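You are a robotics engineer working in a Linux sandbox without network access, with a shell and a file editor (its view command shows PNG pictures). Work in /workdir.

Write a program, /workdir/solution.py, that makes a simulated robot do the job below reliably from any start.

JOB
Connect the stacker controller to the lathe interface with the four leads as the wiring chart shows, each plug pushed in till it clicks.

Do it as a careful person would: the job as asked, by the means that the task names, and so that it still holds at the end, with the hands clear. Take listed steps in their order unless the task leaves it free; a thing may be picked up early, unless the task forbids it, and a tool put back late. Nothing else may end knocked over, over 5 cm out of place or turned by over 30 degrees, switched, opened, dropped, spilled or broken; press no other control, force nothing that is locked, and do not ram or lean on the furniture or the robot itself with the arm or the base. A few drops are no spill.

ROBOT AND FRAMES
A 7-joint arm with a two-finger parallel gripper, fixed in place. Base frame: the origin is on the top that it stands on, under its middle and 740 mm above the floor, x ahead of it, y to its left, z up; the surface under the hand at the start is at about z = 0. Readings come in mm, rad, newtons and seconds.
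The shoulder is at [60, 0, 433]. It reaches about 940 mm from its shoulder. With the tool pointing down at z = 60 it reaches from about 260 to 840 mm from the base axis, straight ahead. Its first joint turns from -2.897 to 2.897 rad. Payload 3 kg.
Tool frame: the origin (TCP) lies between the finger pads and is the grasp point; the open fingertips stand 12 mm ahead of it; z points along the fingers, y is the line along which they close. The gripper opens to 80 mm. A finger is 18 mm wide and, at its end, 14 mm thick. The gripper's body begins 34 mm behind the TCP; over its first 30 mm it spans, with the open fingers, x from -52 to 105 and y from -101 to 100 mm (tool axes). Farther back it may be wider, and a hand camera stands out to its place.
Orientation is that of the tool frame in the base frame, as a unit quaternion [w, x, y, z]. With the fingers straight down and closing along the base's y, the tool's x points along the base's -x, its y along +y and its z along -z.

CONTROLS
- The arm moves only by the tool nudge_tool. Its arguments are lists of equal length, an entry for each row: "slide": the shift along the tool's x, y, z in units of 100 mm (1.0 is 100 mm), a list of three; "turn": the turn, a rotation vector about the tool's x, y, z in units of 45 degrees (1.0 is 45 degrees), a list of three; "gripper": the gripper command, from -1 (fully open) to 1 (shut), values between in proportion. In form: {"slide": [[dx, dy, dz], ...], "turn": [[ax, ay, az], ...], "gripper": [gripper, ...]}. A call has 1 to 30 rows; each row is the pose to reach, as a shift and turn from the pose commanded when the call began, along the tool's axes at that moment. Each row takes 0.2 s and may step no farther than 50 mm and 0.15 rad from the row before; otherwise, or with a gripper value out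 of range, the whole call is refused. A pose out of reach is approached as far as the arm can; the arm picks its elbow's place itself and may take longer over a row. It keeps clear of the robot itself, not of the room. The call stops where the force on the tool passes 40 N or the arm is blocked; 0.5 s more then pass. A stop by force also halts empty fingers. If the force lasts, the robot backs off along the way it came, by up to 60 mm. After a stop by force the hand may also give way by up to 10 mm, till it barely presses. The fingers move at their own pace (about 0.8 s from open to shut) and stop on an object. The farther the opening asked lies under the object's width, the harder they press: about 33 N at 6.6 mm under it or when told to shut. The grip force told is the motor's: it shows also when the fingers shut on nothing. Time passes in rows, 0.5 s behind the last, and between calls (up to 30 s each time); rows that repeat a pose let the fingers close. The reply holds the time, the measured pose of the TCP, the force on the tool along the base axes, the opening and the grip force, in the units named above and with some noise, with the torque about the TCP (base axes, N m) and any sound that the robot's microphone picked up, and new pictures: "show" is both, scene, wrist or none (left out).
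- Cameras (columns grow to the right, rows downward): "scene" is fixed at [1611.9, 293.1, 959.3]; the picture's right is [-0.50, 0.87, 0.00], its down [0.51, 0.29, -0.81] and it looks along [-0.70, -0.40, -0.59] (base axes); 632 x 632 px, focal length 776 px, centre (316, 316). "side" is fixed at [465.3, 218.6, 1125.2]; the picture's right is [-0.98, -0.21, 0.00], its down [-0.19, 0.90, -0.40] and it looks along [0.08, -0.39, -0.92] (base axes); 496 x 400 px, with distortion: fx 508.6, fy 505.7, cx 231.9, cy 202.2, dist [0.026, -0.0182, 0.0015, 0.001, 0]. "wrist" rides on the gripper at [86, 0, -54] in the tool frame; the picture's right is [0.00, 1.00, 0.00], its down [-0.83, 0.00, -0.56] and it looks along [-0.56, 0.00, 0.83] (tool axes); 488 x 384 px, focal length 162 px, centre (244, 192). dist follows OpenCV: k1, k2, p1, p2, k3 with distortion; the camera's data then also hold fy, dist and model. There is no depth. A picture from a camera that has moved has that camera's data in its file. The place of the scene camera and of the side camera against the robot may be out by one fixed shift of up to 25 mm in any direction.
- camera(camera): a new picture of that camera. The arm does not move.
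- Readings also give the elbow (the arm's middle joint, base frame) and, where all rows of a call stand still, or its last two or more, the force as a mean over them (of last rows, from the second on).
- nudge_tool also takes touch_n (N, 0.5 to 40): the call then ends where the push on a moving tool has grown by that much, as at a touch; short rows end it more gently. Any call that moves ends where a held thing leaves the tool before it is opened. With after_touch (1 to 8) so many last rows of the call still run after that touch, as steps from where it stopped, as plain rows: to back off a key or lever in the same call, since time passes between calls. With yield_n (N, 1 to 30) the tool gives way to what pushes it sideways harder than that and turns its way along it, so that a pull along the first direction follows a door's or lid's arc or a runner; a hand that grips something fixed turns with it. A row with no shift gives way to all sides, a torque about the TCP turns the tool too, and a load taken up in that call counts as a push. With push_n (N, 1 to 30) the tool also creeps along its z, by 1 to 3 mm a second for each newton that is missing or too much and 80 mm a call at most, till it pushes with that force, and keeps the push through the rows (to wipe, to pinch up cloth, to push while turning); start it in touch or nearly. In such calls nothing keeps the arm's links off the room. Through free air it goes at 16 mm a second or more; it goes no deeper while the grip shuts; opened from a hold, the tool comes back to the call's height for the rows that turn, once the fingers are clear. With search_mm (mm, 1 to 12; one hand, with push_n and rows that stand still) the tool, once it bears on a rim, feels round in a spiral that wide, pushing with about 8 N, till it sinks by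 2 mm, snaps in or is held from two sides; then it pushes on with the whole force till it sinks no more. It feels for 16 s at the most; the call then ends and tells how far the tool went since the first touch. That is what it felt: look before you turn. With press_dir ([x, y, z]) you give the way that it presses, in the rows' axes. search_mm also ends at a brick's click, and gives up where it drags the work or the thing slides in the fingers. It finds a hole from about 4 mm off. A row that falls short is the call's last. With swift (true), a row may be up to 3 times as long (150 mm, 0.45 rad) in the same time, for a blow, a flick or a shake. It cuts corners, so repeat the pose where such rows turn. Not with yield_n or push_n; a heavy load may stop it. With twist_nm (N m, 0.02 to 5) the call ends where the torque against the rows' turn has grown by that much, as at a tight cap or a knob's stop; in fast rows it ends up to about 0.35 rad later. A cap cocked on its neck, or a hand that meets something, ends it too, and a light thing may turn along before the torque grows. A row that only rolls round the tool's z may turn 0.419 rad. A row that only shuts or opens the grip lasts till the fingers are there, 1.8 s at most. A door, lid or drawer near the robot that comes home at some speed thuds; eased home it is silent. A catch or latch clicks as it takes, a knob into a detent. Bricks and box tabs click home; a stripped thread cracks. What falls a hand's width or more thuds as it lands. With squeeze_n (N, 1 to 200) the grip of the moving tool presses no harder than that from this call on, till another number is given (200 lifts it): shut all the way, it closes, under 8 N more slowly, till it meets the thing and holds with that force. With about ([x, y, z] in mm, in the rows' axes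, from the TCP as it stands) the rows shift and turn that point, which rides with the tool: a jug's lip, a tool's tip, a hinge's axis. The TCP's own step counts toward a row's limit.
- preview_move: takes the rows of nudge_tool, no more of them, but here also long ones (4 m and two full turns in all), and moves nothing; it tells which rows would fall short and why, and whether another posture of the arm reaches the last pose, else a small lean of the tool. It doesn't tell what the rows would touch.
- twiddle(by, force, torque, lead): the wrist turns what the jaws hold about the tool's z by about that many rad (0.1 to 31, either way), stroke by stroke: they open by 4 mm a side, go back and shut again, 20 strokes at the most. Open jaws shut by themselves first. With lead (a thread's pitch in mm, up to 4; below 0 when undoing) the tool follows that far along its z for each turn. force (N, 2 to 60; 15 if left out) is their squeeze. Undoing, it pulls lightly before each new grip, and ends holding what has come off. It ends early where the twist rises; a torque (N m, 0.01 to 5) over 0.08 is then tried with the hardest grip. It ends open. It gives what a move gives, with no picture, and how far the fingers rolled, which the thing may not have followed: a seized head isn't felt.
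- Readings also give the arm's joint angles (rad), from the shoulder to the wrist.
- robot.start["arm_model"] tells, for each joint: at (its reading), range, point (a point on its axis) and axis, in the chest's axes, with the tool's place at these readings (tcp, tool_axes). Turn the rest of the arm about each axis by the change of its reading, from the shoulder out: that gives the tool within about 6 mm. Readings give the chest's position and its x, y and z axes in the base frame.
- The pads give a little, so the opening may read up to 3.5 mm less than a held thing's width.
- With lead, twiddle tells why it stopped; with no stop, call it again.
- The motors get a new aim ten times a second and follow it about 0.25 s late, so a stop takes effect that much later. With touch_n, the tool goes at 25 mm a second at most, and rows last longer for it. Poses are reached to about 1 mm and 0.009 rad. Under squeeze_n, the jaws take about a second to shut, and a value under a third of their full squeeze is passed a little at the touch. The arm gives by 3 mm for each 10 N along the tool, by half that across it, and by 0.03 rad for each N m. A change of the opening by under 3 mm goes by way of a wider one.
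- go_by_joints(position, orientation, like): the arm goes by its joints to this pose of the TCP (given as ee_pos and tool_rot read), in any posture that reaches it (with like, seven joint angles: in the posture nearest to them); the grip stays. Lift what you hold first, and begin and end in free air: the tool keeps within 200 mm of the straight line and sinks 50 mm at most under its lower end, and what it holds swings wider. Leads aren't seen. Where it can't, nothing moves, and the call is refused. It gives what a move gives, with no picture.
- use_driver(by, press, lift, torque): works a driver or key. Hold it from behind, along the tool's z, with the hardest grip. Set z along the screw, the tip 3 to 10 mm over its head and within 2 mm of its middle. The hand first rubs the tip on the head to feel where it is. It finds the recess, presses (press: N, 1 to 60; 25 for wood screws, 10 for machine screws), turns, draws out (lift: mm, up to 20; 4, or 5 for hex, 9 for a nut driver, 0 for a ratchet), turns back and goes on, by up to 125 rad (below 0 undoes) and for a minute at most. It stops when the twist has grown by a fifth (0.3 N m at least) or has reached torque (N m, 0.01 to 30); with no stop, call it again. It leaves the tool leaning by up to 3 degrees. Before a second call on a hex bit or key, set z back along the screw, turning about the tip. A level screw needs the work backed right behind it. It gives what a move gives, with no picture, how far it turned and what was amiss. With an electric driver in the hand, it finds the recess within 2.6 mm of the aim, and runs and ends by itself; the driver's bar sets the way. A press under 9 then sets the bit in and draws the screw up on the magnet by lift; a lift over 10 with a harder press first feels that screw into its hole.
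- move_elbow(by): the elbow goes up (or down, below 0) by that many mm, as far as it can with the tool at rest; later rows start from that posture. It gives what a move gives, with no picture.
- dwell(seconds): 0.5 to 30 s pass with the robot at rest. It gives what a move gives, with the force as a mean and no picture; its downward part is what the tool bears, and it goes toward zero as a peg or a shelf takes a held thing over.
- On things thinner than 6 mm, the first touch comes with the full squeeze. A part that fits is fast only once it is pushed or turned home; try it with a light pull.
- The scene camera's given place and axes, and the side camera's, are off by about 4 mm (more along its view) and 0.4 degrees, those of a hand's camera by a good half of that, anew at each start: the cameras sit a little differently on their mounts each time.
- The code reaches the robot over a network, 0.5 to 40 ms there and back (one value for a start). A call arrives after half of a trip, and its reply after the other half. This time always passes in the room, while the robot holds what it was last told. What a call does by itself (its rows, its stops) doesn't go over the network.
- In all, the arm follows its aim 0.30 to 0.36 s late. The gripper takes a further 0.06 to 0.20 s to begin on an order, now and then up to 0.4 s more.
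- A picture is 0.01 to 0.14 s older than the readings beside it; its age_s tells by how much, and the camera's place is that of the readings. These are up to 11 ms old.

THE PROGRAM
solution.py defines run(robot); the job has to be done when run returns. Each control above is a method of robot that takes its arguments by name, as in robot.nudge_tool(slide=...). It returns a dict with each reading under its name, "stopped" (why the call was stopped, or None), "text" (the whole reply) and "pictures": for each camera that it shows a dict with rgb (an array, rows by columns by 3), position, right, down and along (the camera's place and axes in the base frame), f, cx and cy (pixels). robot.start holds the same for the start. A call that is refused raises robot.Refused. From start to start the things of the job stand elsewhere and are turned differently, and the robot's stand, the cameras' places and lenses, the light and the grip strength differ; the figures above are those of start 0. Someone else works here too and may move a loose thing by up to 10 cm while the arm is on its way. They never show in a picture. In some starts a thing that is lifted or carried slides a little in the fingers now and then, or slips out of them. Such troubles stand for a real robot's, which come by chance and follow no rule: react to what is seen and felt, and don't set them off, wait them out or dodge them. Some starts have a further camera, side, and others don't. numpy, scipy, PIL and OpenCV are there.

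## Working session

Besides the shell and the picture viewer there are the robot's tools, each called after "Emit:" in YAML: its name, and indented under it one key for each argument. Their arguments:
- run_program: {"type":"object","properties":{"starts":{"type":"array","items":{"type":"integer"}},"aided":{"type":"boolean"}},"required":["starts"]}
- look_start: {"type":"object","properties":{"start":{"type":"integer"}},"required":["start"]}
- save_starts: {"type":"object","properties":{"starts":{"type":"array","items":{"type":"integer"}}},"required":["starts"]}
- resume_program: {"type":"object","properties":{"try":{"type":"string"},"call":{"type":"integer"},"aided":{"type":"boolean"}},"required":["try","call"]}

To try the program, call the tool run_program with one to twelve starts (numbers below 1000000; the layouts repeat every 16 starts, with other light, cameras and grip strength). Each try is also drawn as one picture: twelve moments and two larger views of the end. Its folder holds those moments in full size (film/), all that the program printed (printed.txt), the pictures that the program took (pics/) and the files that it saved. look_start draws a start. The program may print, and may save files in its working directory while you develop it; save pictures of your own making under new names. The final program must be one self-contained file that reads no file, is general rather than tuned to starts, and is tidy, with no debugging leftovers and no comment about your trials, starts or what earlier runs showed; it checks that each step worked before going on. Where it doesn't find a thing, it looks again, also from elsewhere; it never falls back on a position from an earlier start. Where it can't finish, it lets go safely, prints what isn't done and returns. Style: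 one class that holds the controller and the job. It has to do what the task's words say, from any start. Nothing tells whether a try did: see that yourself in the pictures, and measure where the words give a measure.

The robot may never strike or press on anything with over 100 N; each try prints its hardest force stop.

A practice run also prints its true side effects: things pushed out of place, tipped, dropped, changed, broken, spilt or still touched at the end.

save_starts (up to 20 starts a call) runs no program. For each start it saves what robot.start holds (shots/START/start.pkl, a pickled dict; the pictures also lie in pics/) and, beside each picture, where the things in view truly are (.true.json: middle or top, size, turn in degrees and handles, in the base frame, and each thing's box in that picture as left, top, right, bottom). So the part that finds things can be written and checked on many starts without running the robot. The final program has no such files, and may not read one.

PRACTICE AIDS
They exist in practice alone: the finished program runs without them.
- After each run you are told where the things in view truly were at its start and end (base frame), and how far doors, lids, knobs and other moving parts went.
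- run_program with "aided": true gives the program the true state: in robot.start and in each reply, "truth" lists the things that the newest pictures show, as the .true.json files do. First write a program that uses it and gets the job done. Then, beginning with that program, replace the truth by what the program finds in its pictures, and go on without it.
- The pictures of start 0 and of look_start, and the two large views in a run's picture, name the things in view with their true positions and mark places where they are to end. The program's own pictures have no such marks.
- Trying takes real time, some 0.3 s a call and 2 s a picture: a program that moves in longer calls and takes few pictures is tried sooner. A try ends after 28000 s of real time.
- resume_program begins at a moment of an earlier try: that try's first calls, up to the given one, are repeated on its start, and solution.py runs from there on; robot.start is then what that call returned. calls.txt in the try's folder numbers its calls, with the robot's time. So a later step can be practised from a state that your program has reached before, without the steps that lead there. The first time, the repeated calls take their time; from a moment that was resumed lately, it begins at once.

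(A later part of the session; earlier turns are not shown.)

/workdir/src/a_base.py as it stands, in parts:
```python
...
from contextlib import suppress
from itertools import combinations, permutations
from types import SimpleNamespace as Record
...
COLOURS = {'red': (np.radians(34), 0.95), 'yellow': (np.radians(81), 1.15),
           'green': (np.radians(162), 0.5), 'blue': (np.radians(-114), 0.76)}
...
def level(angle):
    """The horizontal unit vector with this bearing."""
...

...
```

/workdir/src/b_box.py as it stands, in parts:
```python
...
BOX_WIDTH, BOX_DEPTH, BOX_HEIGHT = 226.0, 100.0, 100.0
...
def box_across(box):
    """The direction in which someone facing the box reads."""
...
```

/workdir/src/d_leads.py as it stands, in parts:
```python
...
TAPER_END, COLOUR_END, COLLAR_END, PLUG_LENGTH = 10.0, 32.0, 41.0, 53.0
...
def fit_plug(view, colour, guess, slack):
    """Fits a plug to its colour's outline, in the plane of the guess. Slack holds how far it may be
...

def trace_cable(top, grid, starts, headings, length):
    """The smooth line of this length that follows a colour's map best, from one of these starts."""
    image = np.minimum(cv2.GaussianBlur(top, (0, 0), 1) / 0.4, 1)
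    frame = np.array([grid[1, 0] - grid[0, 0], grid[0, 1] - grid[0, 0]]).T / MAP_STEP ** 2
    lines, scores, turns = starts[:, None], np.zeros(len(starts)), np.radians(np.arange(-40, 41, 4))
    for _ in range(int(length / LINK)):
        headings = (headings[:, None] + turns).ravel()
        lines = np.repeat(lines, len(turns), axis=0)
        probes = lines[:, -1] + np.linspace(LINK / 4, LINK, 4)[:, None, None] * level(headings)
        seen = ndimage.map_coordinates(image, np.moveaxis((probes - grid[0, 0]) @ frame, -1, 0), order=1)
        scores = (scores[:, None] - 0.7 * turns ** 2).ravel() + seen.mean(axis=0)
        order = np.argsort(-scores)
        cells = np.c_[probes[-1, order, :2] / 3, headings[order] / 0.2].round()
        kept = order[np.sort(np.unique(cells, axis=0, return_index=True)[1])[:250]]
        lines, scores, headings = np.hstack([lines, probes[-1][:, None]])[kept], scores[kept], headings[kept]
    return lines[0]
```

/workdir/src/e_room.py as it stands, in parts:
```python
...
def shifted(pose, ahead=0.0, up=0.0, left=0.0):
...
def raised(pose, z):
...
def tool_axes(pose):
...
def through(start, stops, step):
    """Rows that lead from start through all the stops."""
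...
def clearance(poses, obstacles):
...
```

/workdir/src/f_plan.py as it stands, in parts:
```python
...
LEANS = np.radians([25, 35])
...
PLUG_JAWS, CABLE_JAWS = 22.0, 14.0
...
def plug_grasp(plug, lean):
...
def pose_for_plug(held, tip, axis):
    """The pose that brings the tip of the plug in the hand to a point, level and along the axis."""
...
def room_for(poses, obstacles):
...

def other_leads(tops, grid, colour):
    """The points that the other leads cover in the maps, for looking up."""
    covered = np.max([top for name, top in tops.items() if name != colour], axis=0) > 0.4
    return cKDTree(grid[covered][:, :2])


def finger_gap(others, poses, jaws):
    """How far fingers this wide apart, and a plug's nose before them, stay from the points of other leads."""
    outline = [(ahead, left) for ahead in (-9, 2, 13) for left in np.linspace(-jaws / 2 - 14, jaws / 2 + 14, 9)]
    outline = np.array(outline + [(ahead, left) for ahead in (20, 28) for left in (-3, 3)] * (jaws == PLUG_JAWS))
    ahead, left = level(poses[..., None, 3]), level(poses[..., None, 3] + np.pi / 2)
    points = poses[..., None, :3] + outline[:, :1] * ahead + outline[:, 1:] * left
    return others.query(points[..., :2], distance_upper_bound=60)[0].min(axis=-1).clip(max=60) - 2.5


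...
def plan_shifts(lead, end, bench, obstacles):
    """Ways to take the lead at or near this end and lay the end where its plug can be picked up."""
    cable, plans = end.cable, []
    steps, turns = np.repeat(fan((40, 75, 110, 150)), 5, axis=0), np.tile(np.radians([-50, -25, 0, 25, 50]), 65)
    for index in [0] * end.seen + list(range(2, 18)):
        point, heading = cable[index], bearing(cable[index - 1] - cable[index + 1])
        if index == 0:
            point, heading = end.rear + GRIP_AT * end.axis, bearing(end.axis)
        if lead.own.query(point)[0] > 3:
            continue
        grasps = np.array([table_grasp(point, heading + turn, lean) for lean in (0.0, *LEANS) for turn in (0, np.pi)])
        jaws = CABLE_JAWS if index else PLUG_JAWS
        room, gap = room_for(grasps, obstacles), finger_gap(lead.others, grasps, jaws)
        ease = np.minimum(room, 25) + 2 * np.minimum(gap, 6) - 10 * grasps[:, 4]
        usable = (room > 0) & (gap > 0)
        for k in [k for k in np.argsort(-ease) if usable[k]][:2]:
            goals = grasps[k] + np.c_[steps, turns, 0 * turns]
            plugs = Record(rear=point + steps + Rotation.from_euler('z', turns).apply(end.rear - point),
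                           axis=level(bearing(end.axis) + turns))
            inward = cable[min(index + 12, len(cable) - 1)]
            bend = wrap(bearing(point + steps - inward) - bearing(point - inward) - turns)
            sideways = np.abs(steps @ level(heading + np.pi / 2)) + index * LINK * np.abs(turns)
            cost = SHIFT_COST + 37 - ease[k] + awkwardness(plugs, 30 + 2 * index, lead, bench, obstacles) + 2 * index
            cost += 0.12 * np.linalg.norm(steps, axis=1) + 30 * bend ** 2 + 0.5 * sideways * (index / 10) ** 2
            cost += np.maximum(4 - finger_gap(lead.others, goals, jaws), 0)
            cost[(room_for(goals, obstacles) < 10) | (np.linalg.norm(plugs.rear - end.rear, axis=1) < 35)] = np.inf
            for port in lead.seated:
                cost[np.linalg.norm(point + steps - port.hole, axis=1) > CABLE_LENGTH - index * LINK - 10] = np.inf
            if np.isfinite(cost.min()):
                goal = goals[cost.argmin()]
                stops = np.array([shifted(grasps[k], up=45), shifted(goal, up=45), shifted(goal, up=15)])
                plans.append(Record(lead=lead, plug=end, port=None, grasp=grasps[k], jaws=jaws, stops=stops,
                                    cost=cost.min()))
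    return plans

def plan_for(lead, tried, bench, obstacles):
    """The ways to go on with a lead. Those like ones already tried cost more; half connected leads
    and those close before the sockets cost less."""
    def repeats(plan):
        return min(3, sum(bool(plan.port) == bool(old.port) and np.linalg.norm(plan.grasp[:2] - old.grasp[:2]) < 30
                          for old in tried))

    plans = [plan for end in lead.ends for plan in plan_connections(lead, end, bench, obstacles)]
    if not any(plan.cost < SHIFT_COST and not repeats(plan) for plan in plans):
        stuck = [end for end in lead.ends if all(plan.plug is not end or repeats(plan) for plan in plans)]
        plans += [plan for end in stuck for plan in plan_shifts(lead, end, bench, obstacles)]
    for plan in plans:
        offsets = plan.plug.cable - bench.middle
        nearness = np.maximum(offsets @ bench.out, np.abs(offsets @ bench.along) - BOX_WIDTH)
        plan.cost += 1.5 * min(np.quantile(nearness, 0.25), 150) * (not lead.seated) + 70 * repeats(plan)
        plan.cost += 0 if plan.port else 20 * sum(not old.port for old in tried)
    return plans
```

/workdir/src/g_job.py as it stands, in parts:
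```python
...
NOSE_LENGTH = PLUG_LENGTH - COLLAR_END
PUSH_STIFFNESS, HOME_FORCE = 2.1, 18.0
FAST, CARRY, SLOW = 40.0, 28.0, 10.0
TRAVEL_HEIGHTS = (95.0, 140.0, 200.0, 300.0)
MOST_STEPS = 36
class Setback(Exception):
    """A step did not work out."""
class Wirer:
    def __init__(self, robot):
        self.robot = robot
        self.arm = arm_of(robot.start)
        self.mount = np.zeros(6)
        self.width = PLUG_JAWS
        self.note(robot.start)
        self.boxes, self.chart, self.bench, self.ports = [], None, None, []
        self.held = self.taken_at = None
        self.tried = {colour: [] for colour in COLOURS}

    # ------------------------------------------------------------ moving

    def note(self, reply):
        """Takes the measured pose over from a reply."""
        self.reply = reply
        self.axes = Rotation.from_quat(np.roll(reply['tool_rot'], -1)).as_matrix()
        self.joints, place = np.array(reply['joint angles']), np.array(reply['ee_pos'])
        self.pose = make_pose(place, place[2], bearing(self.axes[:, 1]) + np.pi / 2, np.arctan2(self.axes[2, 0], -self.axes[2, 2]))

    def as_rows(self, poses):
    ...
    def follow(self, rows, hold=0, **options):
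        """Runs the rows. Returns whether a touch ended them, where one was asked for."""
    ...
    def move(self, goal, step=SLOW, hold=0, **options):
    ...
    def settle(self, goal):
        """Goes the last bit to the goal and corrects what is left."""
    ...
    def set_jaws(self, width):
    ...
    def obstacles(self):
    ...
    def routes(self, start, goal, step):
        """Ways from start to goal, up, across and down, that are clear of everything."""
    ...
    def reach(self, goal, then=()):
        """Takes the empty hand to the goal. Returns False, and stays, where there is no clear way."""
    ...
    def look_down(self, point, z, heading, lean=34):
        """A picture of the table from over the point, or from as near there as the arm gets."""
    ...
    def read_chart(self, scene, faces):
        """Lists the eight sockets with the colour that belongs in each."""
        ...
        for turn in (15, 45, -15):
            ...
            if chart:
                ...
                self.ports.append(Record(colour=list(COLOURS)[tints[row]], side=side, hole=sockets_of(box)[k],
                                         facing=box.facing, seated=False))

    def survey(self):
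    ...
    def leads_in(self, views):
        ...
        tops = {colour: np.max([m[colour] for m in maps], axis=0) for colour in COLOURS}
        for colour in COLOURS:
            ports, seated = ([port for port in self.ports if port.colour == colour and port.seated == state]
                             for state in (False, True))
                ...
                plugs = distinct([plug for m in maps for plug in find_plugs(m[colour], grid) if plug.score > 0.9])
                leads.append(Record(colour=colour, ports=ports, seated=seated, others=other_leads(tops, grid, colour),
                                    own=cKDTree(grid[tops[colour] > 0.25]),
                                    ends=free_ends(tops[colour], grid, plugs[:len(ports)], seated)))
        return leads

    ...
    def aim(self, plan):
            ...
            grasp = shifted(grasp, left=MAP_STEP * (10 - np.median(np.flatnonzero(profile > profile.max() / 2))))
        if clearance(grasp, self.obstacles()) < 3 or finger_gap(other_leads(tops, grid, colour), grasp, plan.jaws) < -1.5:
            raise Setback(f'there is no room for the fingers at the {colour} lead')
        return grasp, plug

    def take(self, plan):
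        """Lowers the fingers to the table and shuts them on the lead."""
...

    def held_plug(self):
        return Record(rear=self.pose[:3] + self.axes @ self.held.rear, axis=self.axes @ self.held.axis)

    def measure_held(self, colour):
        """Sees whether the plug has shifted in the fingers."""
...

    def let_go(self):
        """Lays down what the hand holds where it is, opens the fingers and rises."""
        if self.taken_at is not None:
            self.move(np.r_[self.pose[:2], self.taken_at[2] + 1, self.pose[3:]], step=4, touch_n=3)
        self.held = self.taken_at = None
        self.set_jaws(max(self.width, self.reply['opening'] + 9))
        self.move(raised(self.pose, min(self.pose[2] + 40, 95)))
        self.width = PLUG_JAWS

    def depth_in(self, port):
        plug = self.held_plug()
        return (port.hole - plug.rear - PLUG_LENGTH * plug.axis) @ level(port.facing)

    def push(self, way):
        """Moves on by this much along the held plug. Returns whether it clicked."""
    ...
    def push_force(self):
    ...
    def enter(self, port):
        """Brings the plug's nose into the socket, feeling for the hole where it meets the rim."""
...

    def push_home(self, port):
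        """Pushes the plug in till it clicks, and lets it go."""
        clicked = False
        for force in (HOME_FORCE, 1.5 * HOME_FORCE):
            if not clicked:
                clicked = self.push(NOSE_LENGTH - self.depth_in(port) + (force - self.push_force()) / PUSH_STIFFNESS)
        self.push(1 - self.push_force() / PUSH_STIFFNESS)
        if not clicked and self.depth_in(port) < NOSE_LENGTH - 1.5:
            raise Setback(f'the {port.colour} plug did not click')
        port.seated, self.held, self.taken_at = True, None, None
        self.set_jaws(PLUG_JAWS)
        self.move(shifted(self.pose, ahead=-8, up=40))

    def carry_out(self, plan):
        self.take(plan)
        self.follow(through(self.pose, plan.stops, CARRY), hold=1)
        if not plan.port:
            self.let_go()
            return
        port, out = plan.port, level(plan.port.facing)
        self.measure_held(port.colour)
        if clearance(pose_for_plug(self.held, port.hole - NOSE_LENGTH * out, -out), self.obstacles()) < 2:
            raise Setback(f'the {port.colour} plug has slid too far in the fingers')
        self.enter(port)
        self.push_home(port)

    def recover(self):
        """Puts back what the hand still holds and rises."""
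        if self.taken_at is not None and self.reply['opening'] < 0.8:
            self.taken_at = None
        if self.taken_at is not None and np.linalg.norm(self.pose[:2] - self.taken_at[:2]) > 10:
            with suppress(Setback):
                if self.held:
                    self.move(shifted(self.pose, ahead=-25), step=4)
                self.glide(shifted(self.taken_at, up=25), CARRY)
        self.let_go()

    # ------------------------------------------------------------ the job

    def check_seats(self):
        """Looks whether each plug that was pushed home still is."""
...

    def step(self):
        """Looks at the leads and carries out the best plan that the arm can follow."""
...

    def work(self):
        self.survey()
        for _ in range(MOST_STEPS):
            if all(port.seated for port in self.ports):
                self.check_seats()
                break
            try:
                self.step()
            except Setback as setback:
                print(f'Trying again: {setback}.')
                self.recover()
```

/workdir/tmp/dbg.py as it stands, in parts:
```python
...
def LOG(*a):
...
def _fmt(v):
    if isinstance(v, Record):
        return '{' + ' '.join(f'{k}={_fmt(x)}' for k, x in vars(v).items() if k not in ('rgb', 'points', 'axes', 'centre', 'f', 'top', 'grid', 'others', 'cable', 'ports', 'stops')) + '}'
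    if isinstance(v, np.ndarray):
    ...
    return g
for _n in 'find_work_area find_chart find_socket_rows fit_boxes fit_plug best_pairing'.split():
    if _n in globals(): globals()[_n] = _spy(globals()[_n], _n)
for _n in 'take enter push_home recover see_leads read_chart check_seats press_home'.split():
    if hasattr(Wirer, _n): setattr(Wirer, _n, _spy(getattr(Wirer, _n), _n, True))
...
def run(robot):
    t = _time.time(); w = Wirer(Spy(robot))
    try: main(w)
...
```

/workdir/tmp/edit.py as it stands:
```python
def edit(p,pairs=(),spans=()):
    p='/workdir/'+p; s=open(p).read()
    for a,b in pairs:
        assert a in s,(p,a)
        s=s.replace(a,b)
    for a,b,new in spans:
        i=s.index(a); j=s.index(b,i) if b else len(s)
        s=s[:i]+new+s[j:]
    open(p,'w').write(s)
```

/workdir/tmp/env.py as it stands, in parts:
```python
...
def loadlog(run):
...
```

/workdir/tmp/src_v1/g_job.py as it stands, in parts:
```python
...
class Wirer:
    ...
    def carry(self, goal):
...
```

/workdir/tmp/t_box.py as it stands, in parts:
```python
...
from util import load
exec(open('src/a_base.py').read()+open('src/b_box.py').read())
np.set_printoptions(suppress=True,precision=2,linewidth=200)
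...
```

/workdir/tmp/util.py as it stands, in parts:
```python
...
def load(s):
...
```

View /workdir/tmp/m.png

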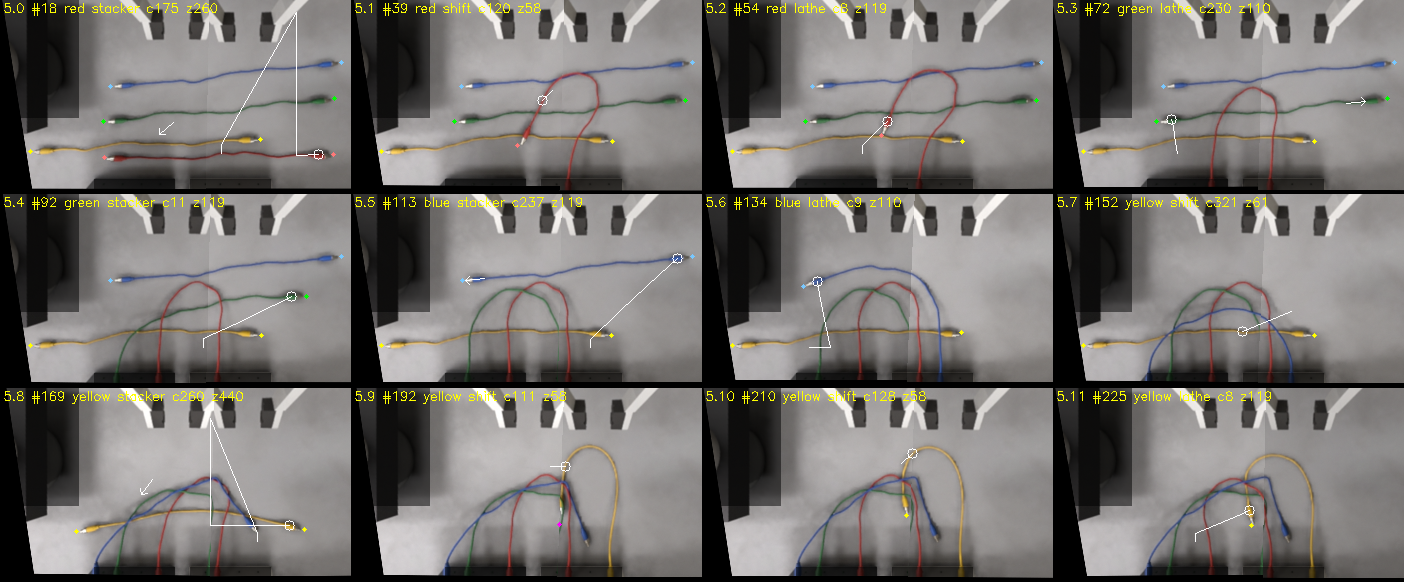

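```bash
cd /workdir && sed -n 256,304p runs/015_start5/log.txt | cut -c1-200; grep -n -B12 -A12 "held thing left" runs/015_start0/log.txt | cut -c1-220
```

```text
@ PLAN 15 yellow shift cost 321 [ 471.4 -187.    15.7  356.5   25. ] top 61
> take
   #158 camera pic 158
   #159 nudge 4  t 315.2 [471.6, -189.5, 32.3] F [-0.4, 0.2, -0.1] w 13.8 j [-1.3  1.   0.6  2.2 -2.6  0.2 -1.5]  
   #160 nudge 2  t 316.2 [471.2, -188.7, 33.1] F [0.1, -0.7, 0.6] w 13.8 j [-1.3  1.   0.6  2.2 -2.6  0.2 -1.5]  
   #161 nudge 7 {'touch_n': 3} t 318.3 [470.8, -189.8, 15.2] F [-0.2, 0.6, -0.3] w 13.8 j [-1.3  1.   0.6  2.2 -2.6  0.2 -1.5]  
   #162 nudge 2  t 319.3 [471.4, -190.6, 16.3] F [-0.1, 0.4, -0.5] w 13.8 j [-1.3  1.   0.6  2.2 -2.6  0.2 -1.5]  
   #163 nudge 3  t 321.0 [471.4, -190.6, 16.2] F [-0.5, 1.1, -0.2] w 3.2 j [-1.3  1.   0.6  2.2 -2.6  0.2 -1.5]  
   #164 nudge 11  t 323.9 [602.8, -141.3, 31.5] F [-23.8, -19.7, 5.2] w 2.9 j [-0.9  1.   0.5  1.9 -2.1  0.2 -1.7]  
   #165 nudge 4 {'touch_n': 3} t 325.1 [600.4, -144.5, 26.9] F [-9.9, -5.7, 2.0] w 3.3 j [-0.9  1.   0.5  1.9 -2.1  0.2 -1.7]  stopped in row 3: the force on the tool changed by as much as was aske
   #166 nudge 3  t 327.6 [598.7, -148.2, 27.7] F [-5.0, -3.8, 1.6] w 11.2 j [-0.9  1.   0.5  1.9 -2.1  0.2 -1.7]  
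   #167 nudge 5  t 329.3 [601.3, -143.8, 64.8] F [-7.4, -5.5, -0.6] w 11.2 j [-0.9  0.9  0.5  2.  -2.   0.1 -1.8]  
> see_leads
   #168 nudge 18  t 333.5 [632.1, 10.2, 217.4] F [0.7, 0.5, 0.1] w 22.5 j [-0.6  0.6  0.8  2.  -1.1  1.1 -0.7] pop 
   #169 camera pic 169
   #170 nudge 9  t 336.0 [429.8, 14.8, 213.4] F [0.5, 0.4, -0.3] w 22.5 j [-0.8  0.   1.   2.7 -0.9  0.7 -0.6]  
   #171 camera pic 171
= see_leads [{colour=yellow seated=[] own=<scipy.spatial._ckdtree.cKDTree object at 0x7f8b1fa8c820> ends=[{rear=[ 216.1 -187.9    7. ] axis=<-165.0,0.0> seen=True}, {rear=[ 733.5 -182.2    7. ] axis=<
   #172 nudge 6  t 340.2 [428.6, 14.4, 320.6] F [0.1, -1.1, 0.2] w 22.5 j [-0.5 -0.4  0.8  2.7 -0.3  0.8 -1.2]  
   #173 go_by 0 {'like': [-0.1, 0.9, -0.3, 1.2, 0.3, 0.7, -3.3]} t 343.9 [868.0, -217.9, 320.3] F [0.5, -0.1, 0.2] w 22.5 j [-0.1  0.9 -0.2  1.2  0.3  0.7 -3.3]  
   #174 nudge 16  t 347.7 [752.1, -188.5, 55.3] F [0.7, 1.0, -0.1] w 22.5 j [-0.2  1.  -0.   1.7  0.1  0.  -3.3]  
@ PLAN 17 yellow stacker cost 260 [ 751.8 -187.1   15.7  345.    25. ] top 440
> take
   #175 camera pic 175
= fit_plug {rear=[ 729.  -181.5    7. ] axis=<-15.8,0.0>} (0.1s)
   #176 nudge 4  t 349.4 [747.0, -186.6, 32.2] F [-0.3, -0.4, 0.2] w 22.5 j [-0.2  1.1 -0.   1.6  0.1 -0.  -3.2]  
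   #177 nudge 7 {'touch_n': 3} t 351.4 [747.0, -186.7, 16.7] F [0.1, 0.4, -0.4] w 22.5 j [-0.2  1.1  0.   1.6  0.1 -0.  -3.2]  
   #178 nudge 3  t 353.1 [747.0, -186.7, 16.6] F [0.5, 0.3, -0.1] w 12.7 j [-0.2  1.1 -0.   1.6  0.1 -0.  -3.2]  
   #179 nudge 17  t 357.1 [544.3, -188.0, 414.1] F [-0.1, -0.1, -0.7] w 12.7 j [-0.4 -0.2  0.1  2.5  0.1  0.4 -3.4]  
   #180 nudge 17  t 361.2 [568.0, 18.0, 347.0] F [-0.3, 0.3, 0.0] w 12.7 j [-0.8 -0.2  0.9  2.5 -0.4  0.4 -2.1]  
   #181 nudge 16  t 365.0 [659.4, -232.5, 60.4] F [0.4, 0.1, 0.3] w 12.7 j [-0.7  1.   0.4  1.7 -1.3  0.8 -0.9]  
   #182 camera pic 182
= fit_plug {rear=[ 659.5 -214.5   50.7] axis=<-90.2,0.2>} (0.0s)
  HELD tip [35.02, 0.0, -9.46] rear [-17.98, -0.01, -9.67]
> enter
   #183 nudge 5  t 366.7 [659.8, -264.1, 59.3] F [-0.5, -0.4, -0.3] w 12.7 j [-0.7  1.   0.4  1.7 -1.3  0.7 -1. ]  
   #184 nudge 2  t 367.8 [659.8, -262.5, 59.0] F [-0.1, 0.5, 0.5] w 12.7 j [-0.7  1.   0.4  1.7 -1.3  0.8 -1. ]  
   #185 nudge 2  t 368.8 [660.9, -262.1, 59.9] F [-0.1, 0.5, -0.9] w 12.7 j [-0.7  1.   0.4  1.7 -1.3  0.8 -1. ]  
   #186 nudge 7  t 370.9 [660.5, -269.1, 60.0] F [-3.7, 4.6, -1.1] w 12.7 j [-0.7  1.   0.4  1.7 -1.3  0.8 -1. ]  
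= depth_in 2.56 (0.0s)
= depth_in 2.56 (0.0s)
> push_home
= depth_in 2.56 (0.0s)
= push_force 3.60 (0.0s)
   #187 nudge 11  t 373.7 [660.0, -277.6, 60.1] F [-6.0, 17.4, 2.3] w 12.7 j [-0.8  1.   0.4  1.7 -1.3  0.7 -1. ] snap 
= push_force 17.16 (0.0s)
   #188 nudge 6  t 375.6 [660.1, -277.5, 59.9] F [-4.1, 6.2, 2.0] w 12.7 j [-0.8  1.   0.4  1.7 -1.3  0.7 -1. ]  
   #189 nudge 3  t 377.5 [660.0, -277.5, 59.8] F [0.3, 0.9, 0.1] w 21.6 j [-0.8  1.   0.4  1.7 -1.3  0.7 -1. ]  
   #190 nudge 5  t 379.1 [660.9, -272.0, 99.5] F [0.3, -0.1, -0.8] w 21.6 j [-0.8  0.9  0.4  1.7 -1.2  0.8 -1.1]  
197-   #118 camera pic 118
198-= see_leads [{colour=green seated=[] own=<scipy.spatial._ckdtree.cKDTree object at 0x7f1b2eb18660> ends=[{rear=[ 173.7 -140.1    7. ] axis=<172.5,0.0> seen=True}, {rear=[ 690.1 -124.7    7. ] axis=<-7.5,0.0> seen=Tru
199-   #119 nudge 21  t 247.3 [254.8, -88.9, 55.5] F [0.4, -0.3, -0.1] w 22.3 j [-0.5  0.5  0.   2.8 -0.5  0.3  0.2]  
200-@ PLAN 11 blue lathe cost 8 [254.8 -89.7  15.7 165.   25. ] top 110
201-> take
202-   #120 camera pic 120
203-= fit_plug {rear=[277. -96.   7.] axis=<160.9,0.0>} (0.1s)
204-   #121 nudge 4  t 248.9 [259.5, -89.9, 31.6] F [0.6, 1.0, -0.4] w 22.3 j [-0.5  0.6  0.   2.8 -0.4  0.2  0.3]  
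205-   #122 nudge 2  t 250.0 [259.2, -90.0, 33.5] F [-0.4, 0.5, 0.3] w 22.3 j [-0.5  0.6  0.   2.8 -0.4  0.2  0.3]  
206-   #123 nudge 2  t 251.0 [258.9, -89.0, 32.3] F [-1.7, -0.6, -0.4] w 22.3 j [-0.5  0.6  0.   2.8 -0.4  0.2  0.3]  
207-   #124 nudge 7 {'touch_n': 3} t 253.1 [258.4, -90.4, 15.9] F [0.8, 0.3, 0.3] w 22.3 j [-0.5  0.7 -0.   2.8 -0.4  0.2  0.3]  
208-   #125 nudge 3  t 254.5 [258.3, -90.3, 15.8] F [0.1, -0.5, -0.2] w 12.7 j [-0.5  0.7 -0.   2.8 -0.4  0.2  0.3]  
209:   #126 nudge 12  t 256.4 [253.1, -122.5, 103.6] F [0.1, -0.2, -0.1] w 0.0 j [-0.5  0.3 -0.1  2.9 -0.6  0.4  0. ]  stopped in row 8: the held thing left the tool; the commanded pose is 
210:! plan the arm fell short: stopped in row 8: the held thing left the tool; the commanded pose is now the measured one
211-> recover
212-   #127 nudge 3  t 258.1 [253.2, -122.3, 103.6] F [0.3, -0.5, -0.6] w 7.9 j [-0.5  0.3 -0.   2.9 -0.6  0.4  0. ]  
213-   #128 nudge 1  t 258.9 [253.2, -122.3, 103.6] F [0.0, 0.6, -0.4] w 7.9 j [-0.5  0.3 -0.   2.9 -0.6  0.4  0. ]  
214-> see_leads
215-   #129 nudge 17  t 263.2 [423.9, -66.0, 214.7] F [0.5, -0.4, -0.1] w 22.1 j [-0.3 -0.   0.2  2.8 -1.   0.6 -0.8]  
216-   #130 camera pic 130
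217-   #131 nudge 9  t 265.6 [629.4, -39.6, 215.3] F [-0.3, 0.9, -0.3] w 22.1 j [-0.2  0.4  0.2  2.1 -0.8  0.8 -0.9]  
218-   #132 camera pic 132
219-= see_leads [{colour=green seated=[] own=<scipy.spatial._ckdtree.cKDTree object at 0x7f1b2eb18890> ends=[{rear=[ 690.1 -124.7    7. ] axis=<-7.5,0.0> seen=True}, {rear=[ 171.7 -140.1    7. ] axis=<172.5,0.0> seen=Tru
220-   #133 nudge 1  t 269.5 [629.4, -39.7, 215.4] F [0.0, 0.7, 0.2] w 22.1 j [-0.2  0.4  0.2  2.1 -0.8  0.8 -0.9]  
221-   #134 go_by 0 {'like': [-1.0, 0.2, 0.6, 2.7, -0.3, 0.7, 0.1]} t 271.6 [330.9, -122.9, 159.6] F [0.1, 0.0, 1.1] w 22.1 j [-1.   0.2  0.6  2.7 -0.2  0.7  0.1]  
222-   #135 nudge 8  t 273.9 [247.6, -86.1, 56.0] F [-0.2, -0.4, 0.2] w 22.1 j [-0.7  0.5  0.1  2.8 -0.8  0.3  0.5]  
```

```bash
cd /workdir && python3 tmp/maps.py 015_start0 015_start1 015_start9
```

```text
(no output)
```

View /workdir/tmp/m.png

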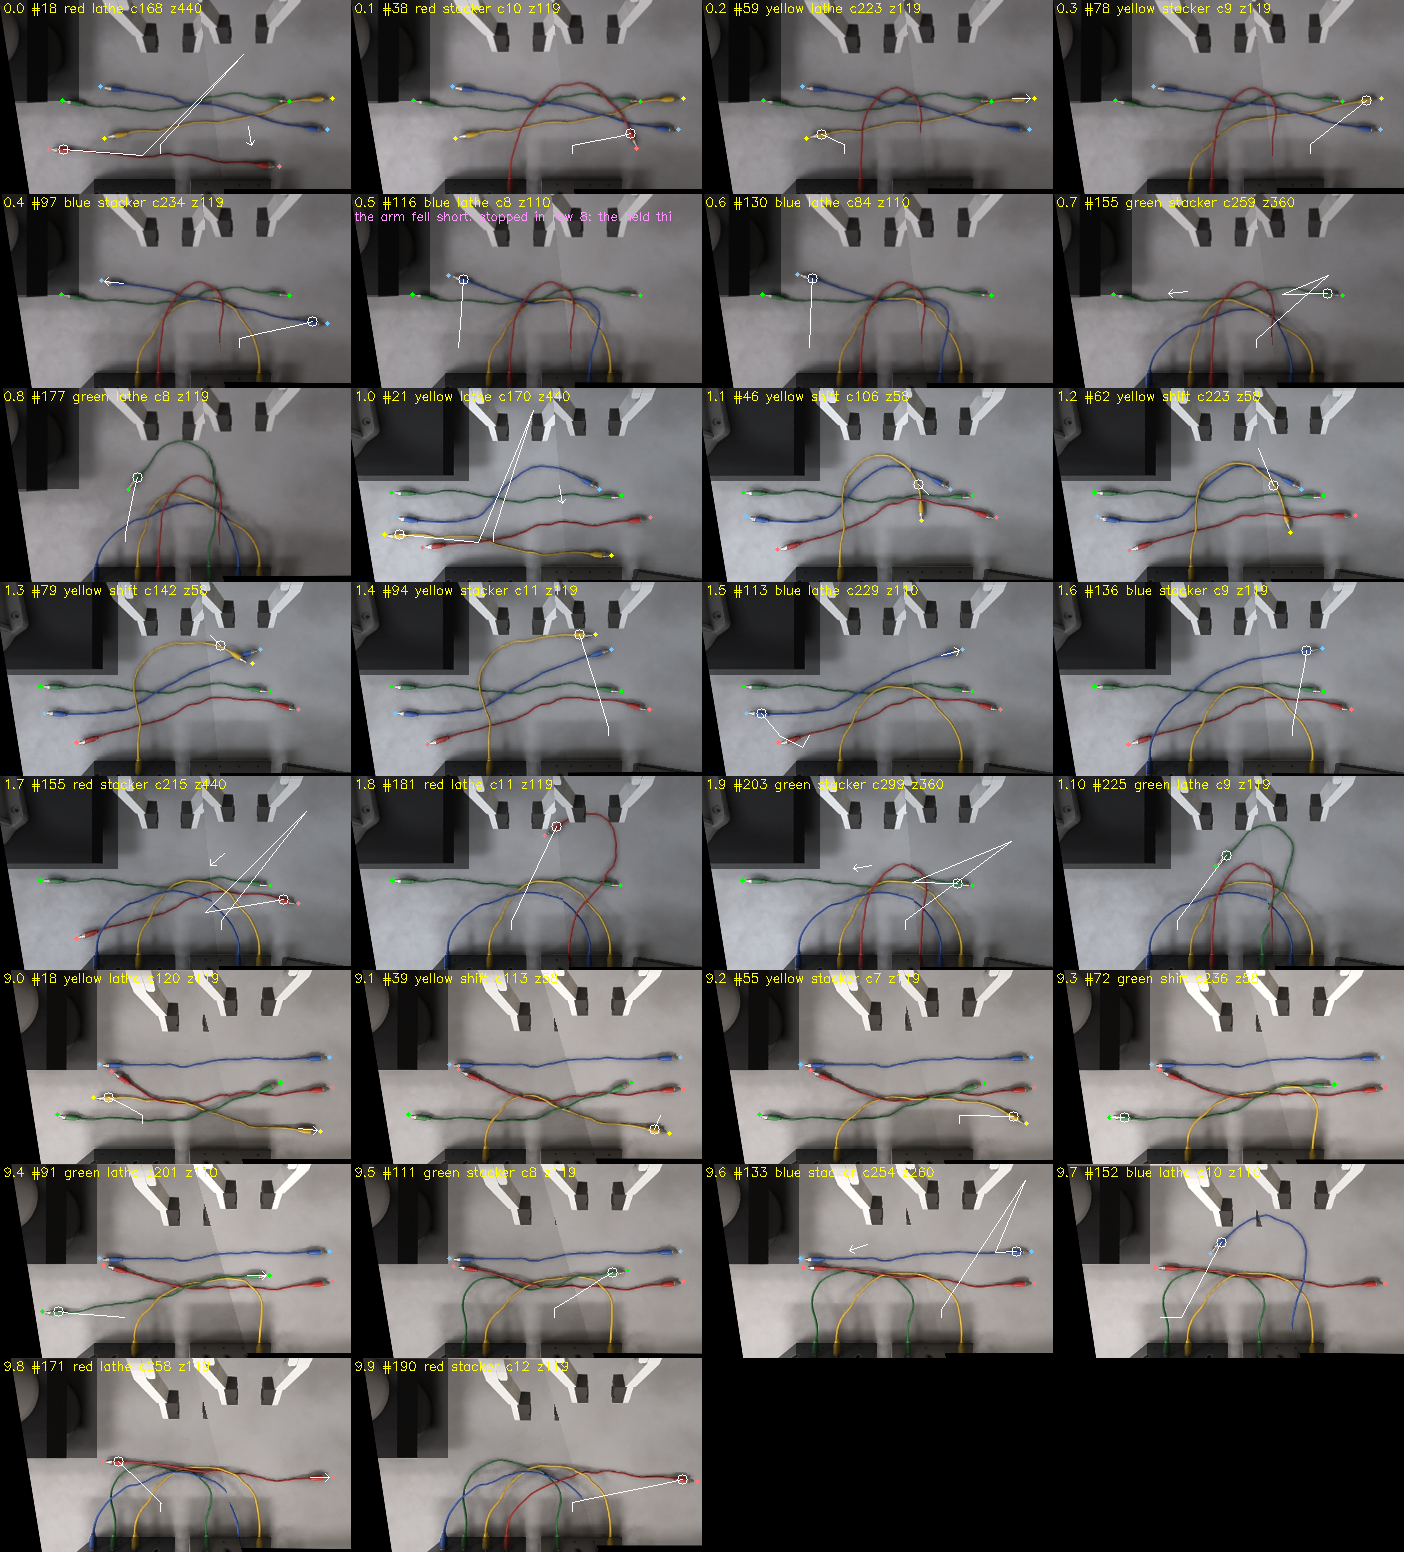

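```bash
cd /workdir && cat > tmp/e1.py <<'EOF'
exec(open('/workdir/tmp/edit.py').read())
edit('src/g_job.py', pairs=[
("PUSH_STIFFNESS, HOME_FORCE = 2.1, 18.0\n", "PUSH_STIFFNESS, HOME_FORCE, SNAG_FORCE = 2.1, 18.0, 5.0\nSEATED_GAP, LOOSE_GAP = 1.7, 2.6\n"),
("        self.held = self.taken_at = None\n        self.tried =", "        self.held = self.taken_at = None\n        self.tugged = False\n        self.tried ="),
("""        self.reply = reply
        self.axes""", """        self.reply = reply
        self.tugged |= 'pop' in str(reply.get('heard'))
        if 'left the tool' in str(reply.get('stopped')):
            self.held = self.taken_at = None
        self.axes"""),
("""        self.note(robot.start)
        self.boxes, self.chart, self.bench, self.ports = [], None, None, []
        self.held = self.taken_at = None
        self.tugged = False
        self.tried = {colour: [] for colour in COLOURS}
""", """        self.boxes, self.chart, self.bench, self.ports = [], None, None, []
        self.held = self.taken_at = None
        self.tugged = False
        self.tried = {colour: [] for colour in COLOURS}
        self.note(robot.start)
"""),
("facing=box.facing, seated=False))", "facing=box.facing, seated=False, grip=None, pressed_again=False))"),
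("""                leads.append(Record(colour=colour, ports=ports, seated=seated, others=other_leads(tops, grid, colour),
                                    own=cKDTree(grid[tops[colour] > 0.25]),
""", """                others = set(COLOURS) - {colour}
                leads.append(Record(colour=colour, ports=ports, seated=seated, own=covered(tops, grid, {colour}, 0.25),
                                    others=covered(tops, grid, others), fixed=covered(tops, grid, others & plugged),
"""),
("""        for colour in COLOURS:
            ports, seated""", """        plugged = {port.colour for port in self.ports if port.seated}
        for colour in COLOURS:
            ports, seated"""),
("""        if clearance(grasp, self.obstacles()) < 3 or finger_gap(other_leads(tops, grid, colour), grasp, plan.jaws) < -1.5:
""", """        others = covered(tops, grid, set(COLOURS) - {colour})
        if clearance(grasp, self.obstacles()) < 3 or finger_gap(others, grasp, plan.jaws) < -1.5:
"""),
], spans=[
("    def held_plug(self):", "    def measure_held(self, colour):", '''    def carry(self, rows):
        """Takes the held lead along the rows. Where it catches on something, the hand goes back."""
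        if not self.follow(rows, hold=1, touch_n=SNAG_FORCE):
            return
        if self.taken_at is None:
            raise Setback('the lead slipped out of the fingers')
        self.tugged = True
        done = np.linalg.norm((rows - self.pose) * [1, 1, 1, 100, 100], axis=1).argmin()
        self.follow(through(self.pose, rows[:max(done, 1)][::-1][:3], CARRY))
        raise Setback('the lead caught on something')

    def held_plug(self):
        if not self.held:
            raise Setback('the plug slipped out of the fingers')
        return Record(rear=self.pose[:3] + self.axes @ self.held.rear, axis=self.axes @ self.held.axis)

'''),
("    def let_go(self):", "    def depth_in(self, port):", '''    def let_go(self):
        """Lays down what the hand holds where it is, opens the fingers and rises."""
        if self.taken_at is not None:
            with suppress(Setback):
                self.move(np.r_[self.pose[:2], self.taken_at[2] + 1, self.pose[3:]], step=4, touch_n=3)
        self.held = self.taken_at = None
        self.set_jaws(max(self.width, self.reply['opening'] + 9))
        self.move(raised(self.pose, min(self.pose[2] + 40, 95)))
        self.width = PLUG_JAWS

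'''),
("    def push_home(self, port):", "    # ------------------------------------------------------------ the job", '''    def push_home(self, port):
        """Pushes the plug in till it clicks or is at its stop. Returns whether it did."""
        clicked = False
        for force in (HOME_FORCE, 1.5 * HOME_FORCE):
            if not clicked:
                clicked = self.push(NOSE_LENGTH - self.depth_in(port) + (force - self.push_force()) / PUSH_STIFFNESS)
        self.push(1 - self.push_force() / PUSH_STIFFNESS)
        return clicked or self.depth_in(port) > NOSE_LENGTH - 1.5

    def leave_plug(self):
        self.held = self.taken_at = None
        self.set_jaws(PLUG_JAWS)
        self.move(shifted(self.pose, ahead=-8, up=40))

    def carry_out(self, plan):
        self.take(plan)
        self.carry(through(self.pose, plan.stops, CARRY))
        if not plan.port:
            self.let_go()
            return
        port, out = plan.port, level(plan.port.facing)
        self.measure_held(port.colour)
        if clearance(pose_for_plug(self.held, port.hole - NOSE_LENGTH * out, -out), self.obstacles()) < 2:
            raise Setback(f'the {port.colour} plug has slid too far in the fingers')
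        self.enter(port)
        if not self.push_home(port):
            raise Setback(f'the {port.colour} plug did not click')
        port.seated, port.grip, port.pressed_again = True, self.held, False
        self.leave_plug()

    def press_again(self, port, gap):
        """Takes hold of a plug that stands this far out of its socket and pushes it home."""
        out = level(port.facing)
        grasp = pose_for_plug(port.grip, port.hole + (gap - NOSE_LENGTH) * out, -out)
        above = shifted(grasp, ahead=-8, up=40)
        if not self.reach(above, then=through(above, [grasp, shifted(grasp, ahead=gap + NOSE_LENGTH)], SLOW)):
            raise Setback(f'the hand cannot get to the {port.colour} plug in its socket')
        self.settle(shifted(grasp, up=20))
        if self.move(grasp, step=4, hold=1, touch_n=4) or not 10 < self.set_jaws(0) < 15:
            raise Setback(f'the fingers did not get hold of the {port.colour} plug in its socket')
        self.held, port.pressed_again = port.grip, True
        self.push_home(port)
        self.leave_plug()

    def recover(self):
        """Puts back what the hand still holds and rises."""
        if self.reply['opening'] < 0.8:
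            self.held = self.taken_at = None
        with suppress(Setback):
            if self.taken_at is not None and np.linalg.norm(self.pose[:2] - self.taken_at[:2]) > 10:
                if self.held and any(self.depth_in(port) > -25 for port in self.ports):
                    self.move(shifted(self.pose, ahead=-25), step=4)
                ways = self.routes(self.pose, shifted(self.taken_at, up=25), CARRY)
                for rows in islice(filter(self.suits, ways), 1):
                    self.carry(rows)
        with suppress(Setback):
            self.let_go()

'''),
("    def check_seats(self):", "    def step(self):", '''    def gaps_at(self, box):
        """The box's ports that should hold a plug, each with how far it stands out, or None where none shows."""
        out = level(box.facing)
        ports = [port for port in self.ports if port.seated and np.linalg.norm(port.hole - box.middle) < BOX_WIDTH / 2]
        gaps = [None] * len(ports)
        for aside, z in ((0, 135), (45, 150), (-45, 150)):
            if None in gaps:
                view = self.look_down(box.middle + 110 * out + aside * box_across(box), z, box.facing + np.pi, 30)
                gaps = [gap_at(view, port) if gap is None else gap for port, gap in zip(ports, gaps)]
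        return zip(ports, gaps)

    def check_seats(self):
        """Looks at the plugs that were pushed home and sees to loose ones. Returns whether all were in order."""
        in_order = True
        for box in self.boxes:
            for port, gap in self.gaps_at(box):
                if gap is None:
                    port.seated = in_order = False
                elif gap > (LOOSE_GAP if port.pressed_again else SEATED_GAP):
                    self.press_again(port, gap)
                    in_order = False
        self.tugged = not in_order
        return in_order

'''),
])
s=open('/workdir/src/g_job.py').read()
s=s[:s.index("    def work(self):")]+'''    def work(self):
        """Does the job. Returns whether every plug was seen to be home at the end."""
        self.survey()
        for _ in range(MOST_STEPS):
            try:
                if not (self.tugged or all(port.seated for port in self.ports)):
                    self.step()
                elif self.check_seats() and all(port.seated for port in self.ports):
                    return True
            except Setback as setback:
                print(f'Trying again: {setback}.')
                self.recover()
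        return False
'''
open('/workdir/src/g_job.py','w').write(s)
edit('src/a_base.py', pairs=[("import combinations, permutations","import combinations, islice, permutations")])
edit('src/d_leads.py', pairs=[("def trace_cable(", '''def gap_at(view, port):
    """How far the plug in a socket stands out from where it is home, or None where none shows."""
    out = level(port.facing)
    for guess in (0, 7):
        plug = fit_plug(view, port.colour, Record(rear=port.hole + (COLLAR_END + guess) * out, axis=-out), (8, 2, 0.05))
        if plug:
            return (plug.rear - port.hole) @ out - COLLAR_END
    return None


def trace_cable(''')])
edit('src/f_plan.py', spans=[("def other_leads(", "def finger_gap(", '''def covered(tops, grid, colours, share=0.4):
    """The points that leads of these colours cover in the maps, for looking up."""
    return cKDTree(grid[np.max([top * (name in colours) for name, top in tops.items()], axis=0) > share][:, :2])


''')], pairs=[("lead.own.query(point)[0]", "lead.own.query(point[:2])[0]"),
("""            cost += np.maximum(4 - finger_gap(lead.others, goals, jaws), 0)
""", """            cost += np.maximum(4 - finger_gap(lead.others, goals, jaws), 0)
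            cost += 120 * (finger_gap(lead.fixed, np.linspace(grasps[k], goals, 9), jaws).min(axis=0) < 0)
"""),
("""    \"\"\"The ways to go on with a lead. Those like ones already tried cost more; half connected leads
    and those close before the sockets cost less.\"\"\"""", """    \"\"\"The ways to go on with a lead. Those like ones already tried cost more. Half connected leads
    come first, then those with no room for the hand at either plug, then those close before the sockets.\"\"\""""),
("""    for plan in plans:
        offsets = plan.plug.cable""", """    cramped = all(room_for(plug_grasp(end, lean), obstacles) < 0 for end in lead.ends for lean in LEANS)
    for plan in plans:
        offsets = plan.plug.cable"""),
("""        plan.cost += 1.5 * min(np.quantile(nearness, 0.25), 150) * (not lead.seated) + 70 * repeats(plan)
""", """        plan.cost += 0 if lead.seated or cramped else 1.5 * min(np.quantile(nearness, 0.25), 150)
        plan.cost += 70 * repeats(plan)
"""),
])
EOF
python3 tmp/e1.py
sed -i "s/'take enter push_home recover see_leads read_chart check_seats press_home'/'take enter push_home recover see_leads read_chart check_seats press_again'/; s/fit_plug best_pairing'/fit_plug best_pairing gap_at'/; s/'ports', 'stops'))/'ports', 'stops', 'own', 'fixed', 'grip'))/" tmp/dbg.py
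cat > tmp/main.py <<'EOF'
def main(w):
    globals()['MOST_STEPS'] = 26
    print(w.work(), sum(p.seated for p in w.ports))
EOF
cat > tmp/mkres.py <<'EOF'
# mkres.py run call body_file -> tmp/res.py : restores the Wirer's state as of that call
exec(open('/workdir/tmp/env.py').read())
import base64
run,call=sys.argv[1],int(sys.argv[2]); L,S=loadlog(run); EV=pickle.load(open(f'/workdir/runs/{run}/ev.pkl','rb'))
ends=[e.at if e.kind!='look' else e.pics[0] for e in EV][1:]+[len(L)]
for p in S.ports:
    p.seated=any(e.kind==p.side and e.colour==p.colour and not e.err and e.at<call for e in EV if e.kind!='look')
    if getattr(p,'grip',None) is None:
        T=tool_axes(np.array([0,0,0,0,LEANS[0]])); p.grip=Record(rear=np.array([-18.5,0,-9.3])@T,axis=T[0].copy())
    p.pressed_again=False
d={k:getattr(S,k) for k in 'arm mount boxes chart bench ports'.split()}
open('/workdir/tmp/res.py','w').write("def restore(w):\n    import base64\n    w.__dict__.update(_pk.loads(base64.b64decode(%r)))\n    w.survey=lambda: None\n"%base64.b64encode(pickle.dumps(d))+open(sys.argv[3]).read())
print([(p.colour,p.side) for p in S.ports if p.seated])
EOF
cat > tmp/body.py <<'EOF'
def main(w):
    restore(w); globals()['MOST_STEPS'] = 12
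    def tr(tag):
        r=w.robot.camera(camera='scene')
        if 'truth' in r: LOG(tag, [t for t in r['truth'] if 'plug' in str(t.get('name'))])
    tr('T0'); print(w.work()); tr('T1')
EOF
sed -i 's/self.arm = arm_of(robot.start)/self.arm = arm_of(robot.start)/' src/g_job.py
sed -i "s/    t = _time.time(); w = Wirer(Spy(robot))/    if 'arm_model' not in robot.start: globals()['arm_of'] = lambda s: None\n    t = _time.time(); w = Wirer(Spy(robot))/" tmp/dbg.py
tail -3 runs/015_start5/calls.txt | cut -c1-200; python3 tmp/mkres.py 015_start5 246 tmp/body.py && tmp/build.sh res
```

```text
244 473.1 s camera
245 475.9 s nudge_tool
246 475.9 s camera
[('yellow', 'stacker'), ('yellow', 'lathe'), ('blue', 'stacker'), ('blue', 'lathe'), ('red', 'stacker'), ('red', 'lathe'), ('green', 'stacker'), ('green', 'lathe')]
built
```

Emit:
resume_program:
  try: "015_start5"
  call: 245
  aided: true

```text
start 5: the program crashed; ended at 649 s after 118 calls; force stops 0; side effects: none; picture: runs/016_start5/film.png
truly, at the start (base frame, mm): yellow lead middle [350.0, -206.0, 3.0]; yellow plug middle [634.0, -190.0, 7.0], turned -86.0 degrees; yellow plug middle [66.0, -221.0, 7.0], turned -85.0 degrees; blue lead middle [572.0, -9.0, 3.0]; blue plug middle [855.0, 20.0, 7.0], turned -83.0 degrees; blue plug middle [289.0, -39.0, 7.0], turned -83.0 degrees; red lead middle [552.0, -238.0, 3.0]; red plug middle [836.0, -234.0, 7.0], turned -88.0 degrees; red plug middle [267.0, -242.0, 7.0], turned -88.0 degrees; green lead middle [554.0, -109.0, 3.0]; green plug middle [837.0, -82.0, 7.0], turned -83.0 degrees; green plug middle [270.0, -137.0, 7.0], turned -83.0 degrees
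truly, at the end (base frame, mm): yellow lead middle [508.0, -157.0, 22.0]; yellow plug middle [660.0, -285.0, 50.0], turned 179.0 degrees; yellow plug middle [340.0, -284.0, 49.0], turned -178.0 degrees; blue lead middle [415.0, -124.0, 17.0]; blue plug middle [587.0, -200.0, 7.0], turned -161.0 degrees; blue plug middle [240.0, -284.0, 49.0], turned 129.0 degrees; red lead middle [474.0, -139.0, 22.0]; red plug middle [560.0, -285.0, 50.0], turned -30.0 degrees; red plug middle [390.0, -285.0, 50.0], turned -126.0 degrees; green lead middle [420.0, -151.0, 23.0]; green plug middle [510.0, -285.0, 49.0], turned -32.0 degrees; green plug middle [290.0, -284.0, 50.0], turned 90.0 degrees
Trying again: none of the free plugs can be got hold of.
Trying again: none of the free plugs can be got hold of.
Trying again: the fingers landed on something.
Trying again: none of the free plugs can be got hold of.
Trying again: none of the free plugs can be got hold of.
Trying again: none of the free plugs can be got hold of.
Trying again: none of the free plugs can be got hold of.
Trying again: none of the free plugs can be got hold of.
Trying again: none of the free plugs can be got hold of.
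False
Traceback (most recent call last):
  File "solution.py", line 1473, in run
    _pk.dump({k: v for k, v in vars(w).items() if k not in ('robot', 'reply', 'tried')}, open('state.pkl', 'wb'))
    ~~~~~~~~^^^^^^^^^^^^^^^^^^^^^^^^^^^^^^^^^^^^^^^^^^^^^^^^^^^^^^^^^^^^^^^^^^^^^^^^^^^^^^^^^^^^^^^^^^^^^^^^^^^^^
AttributeError: Can't get local object 'restore.<locals>.<lambda>'
```

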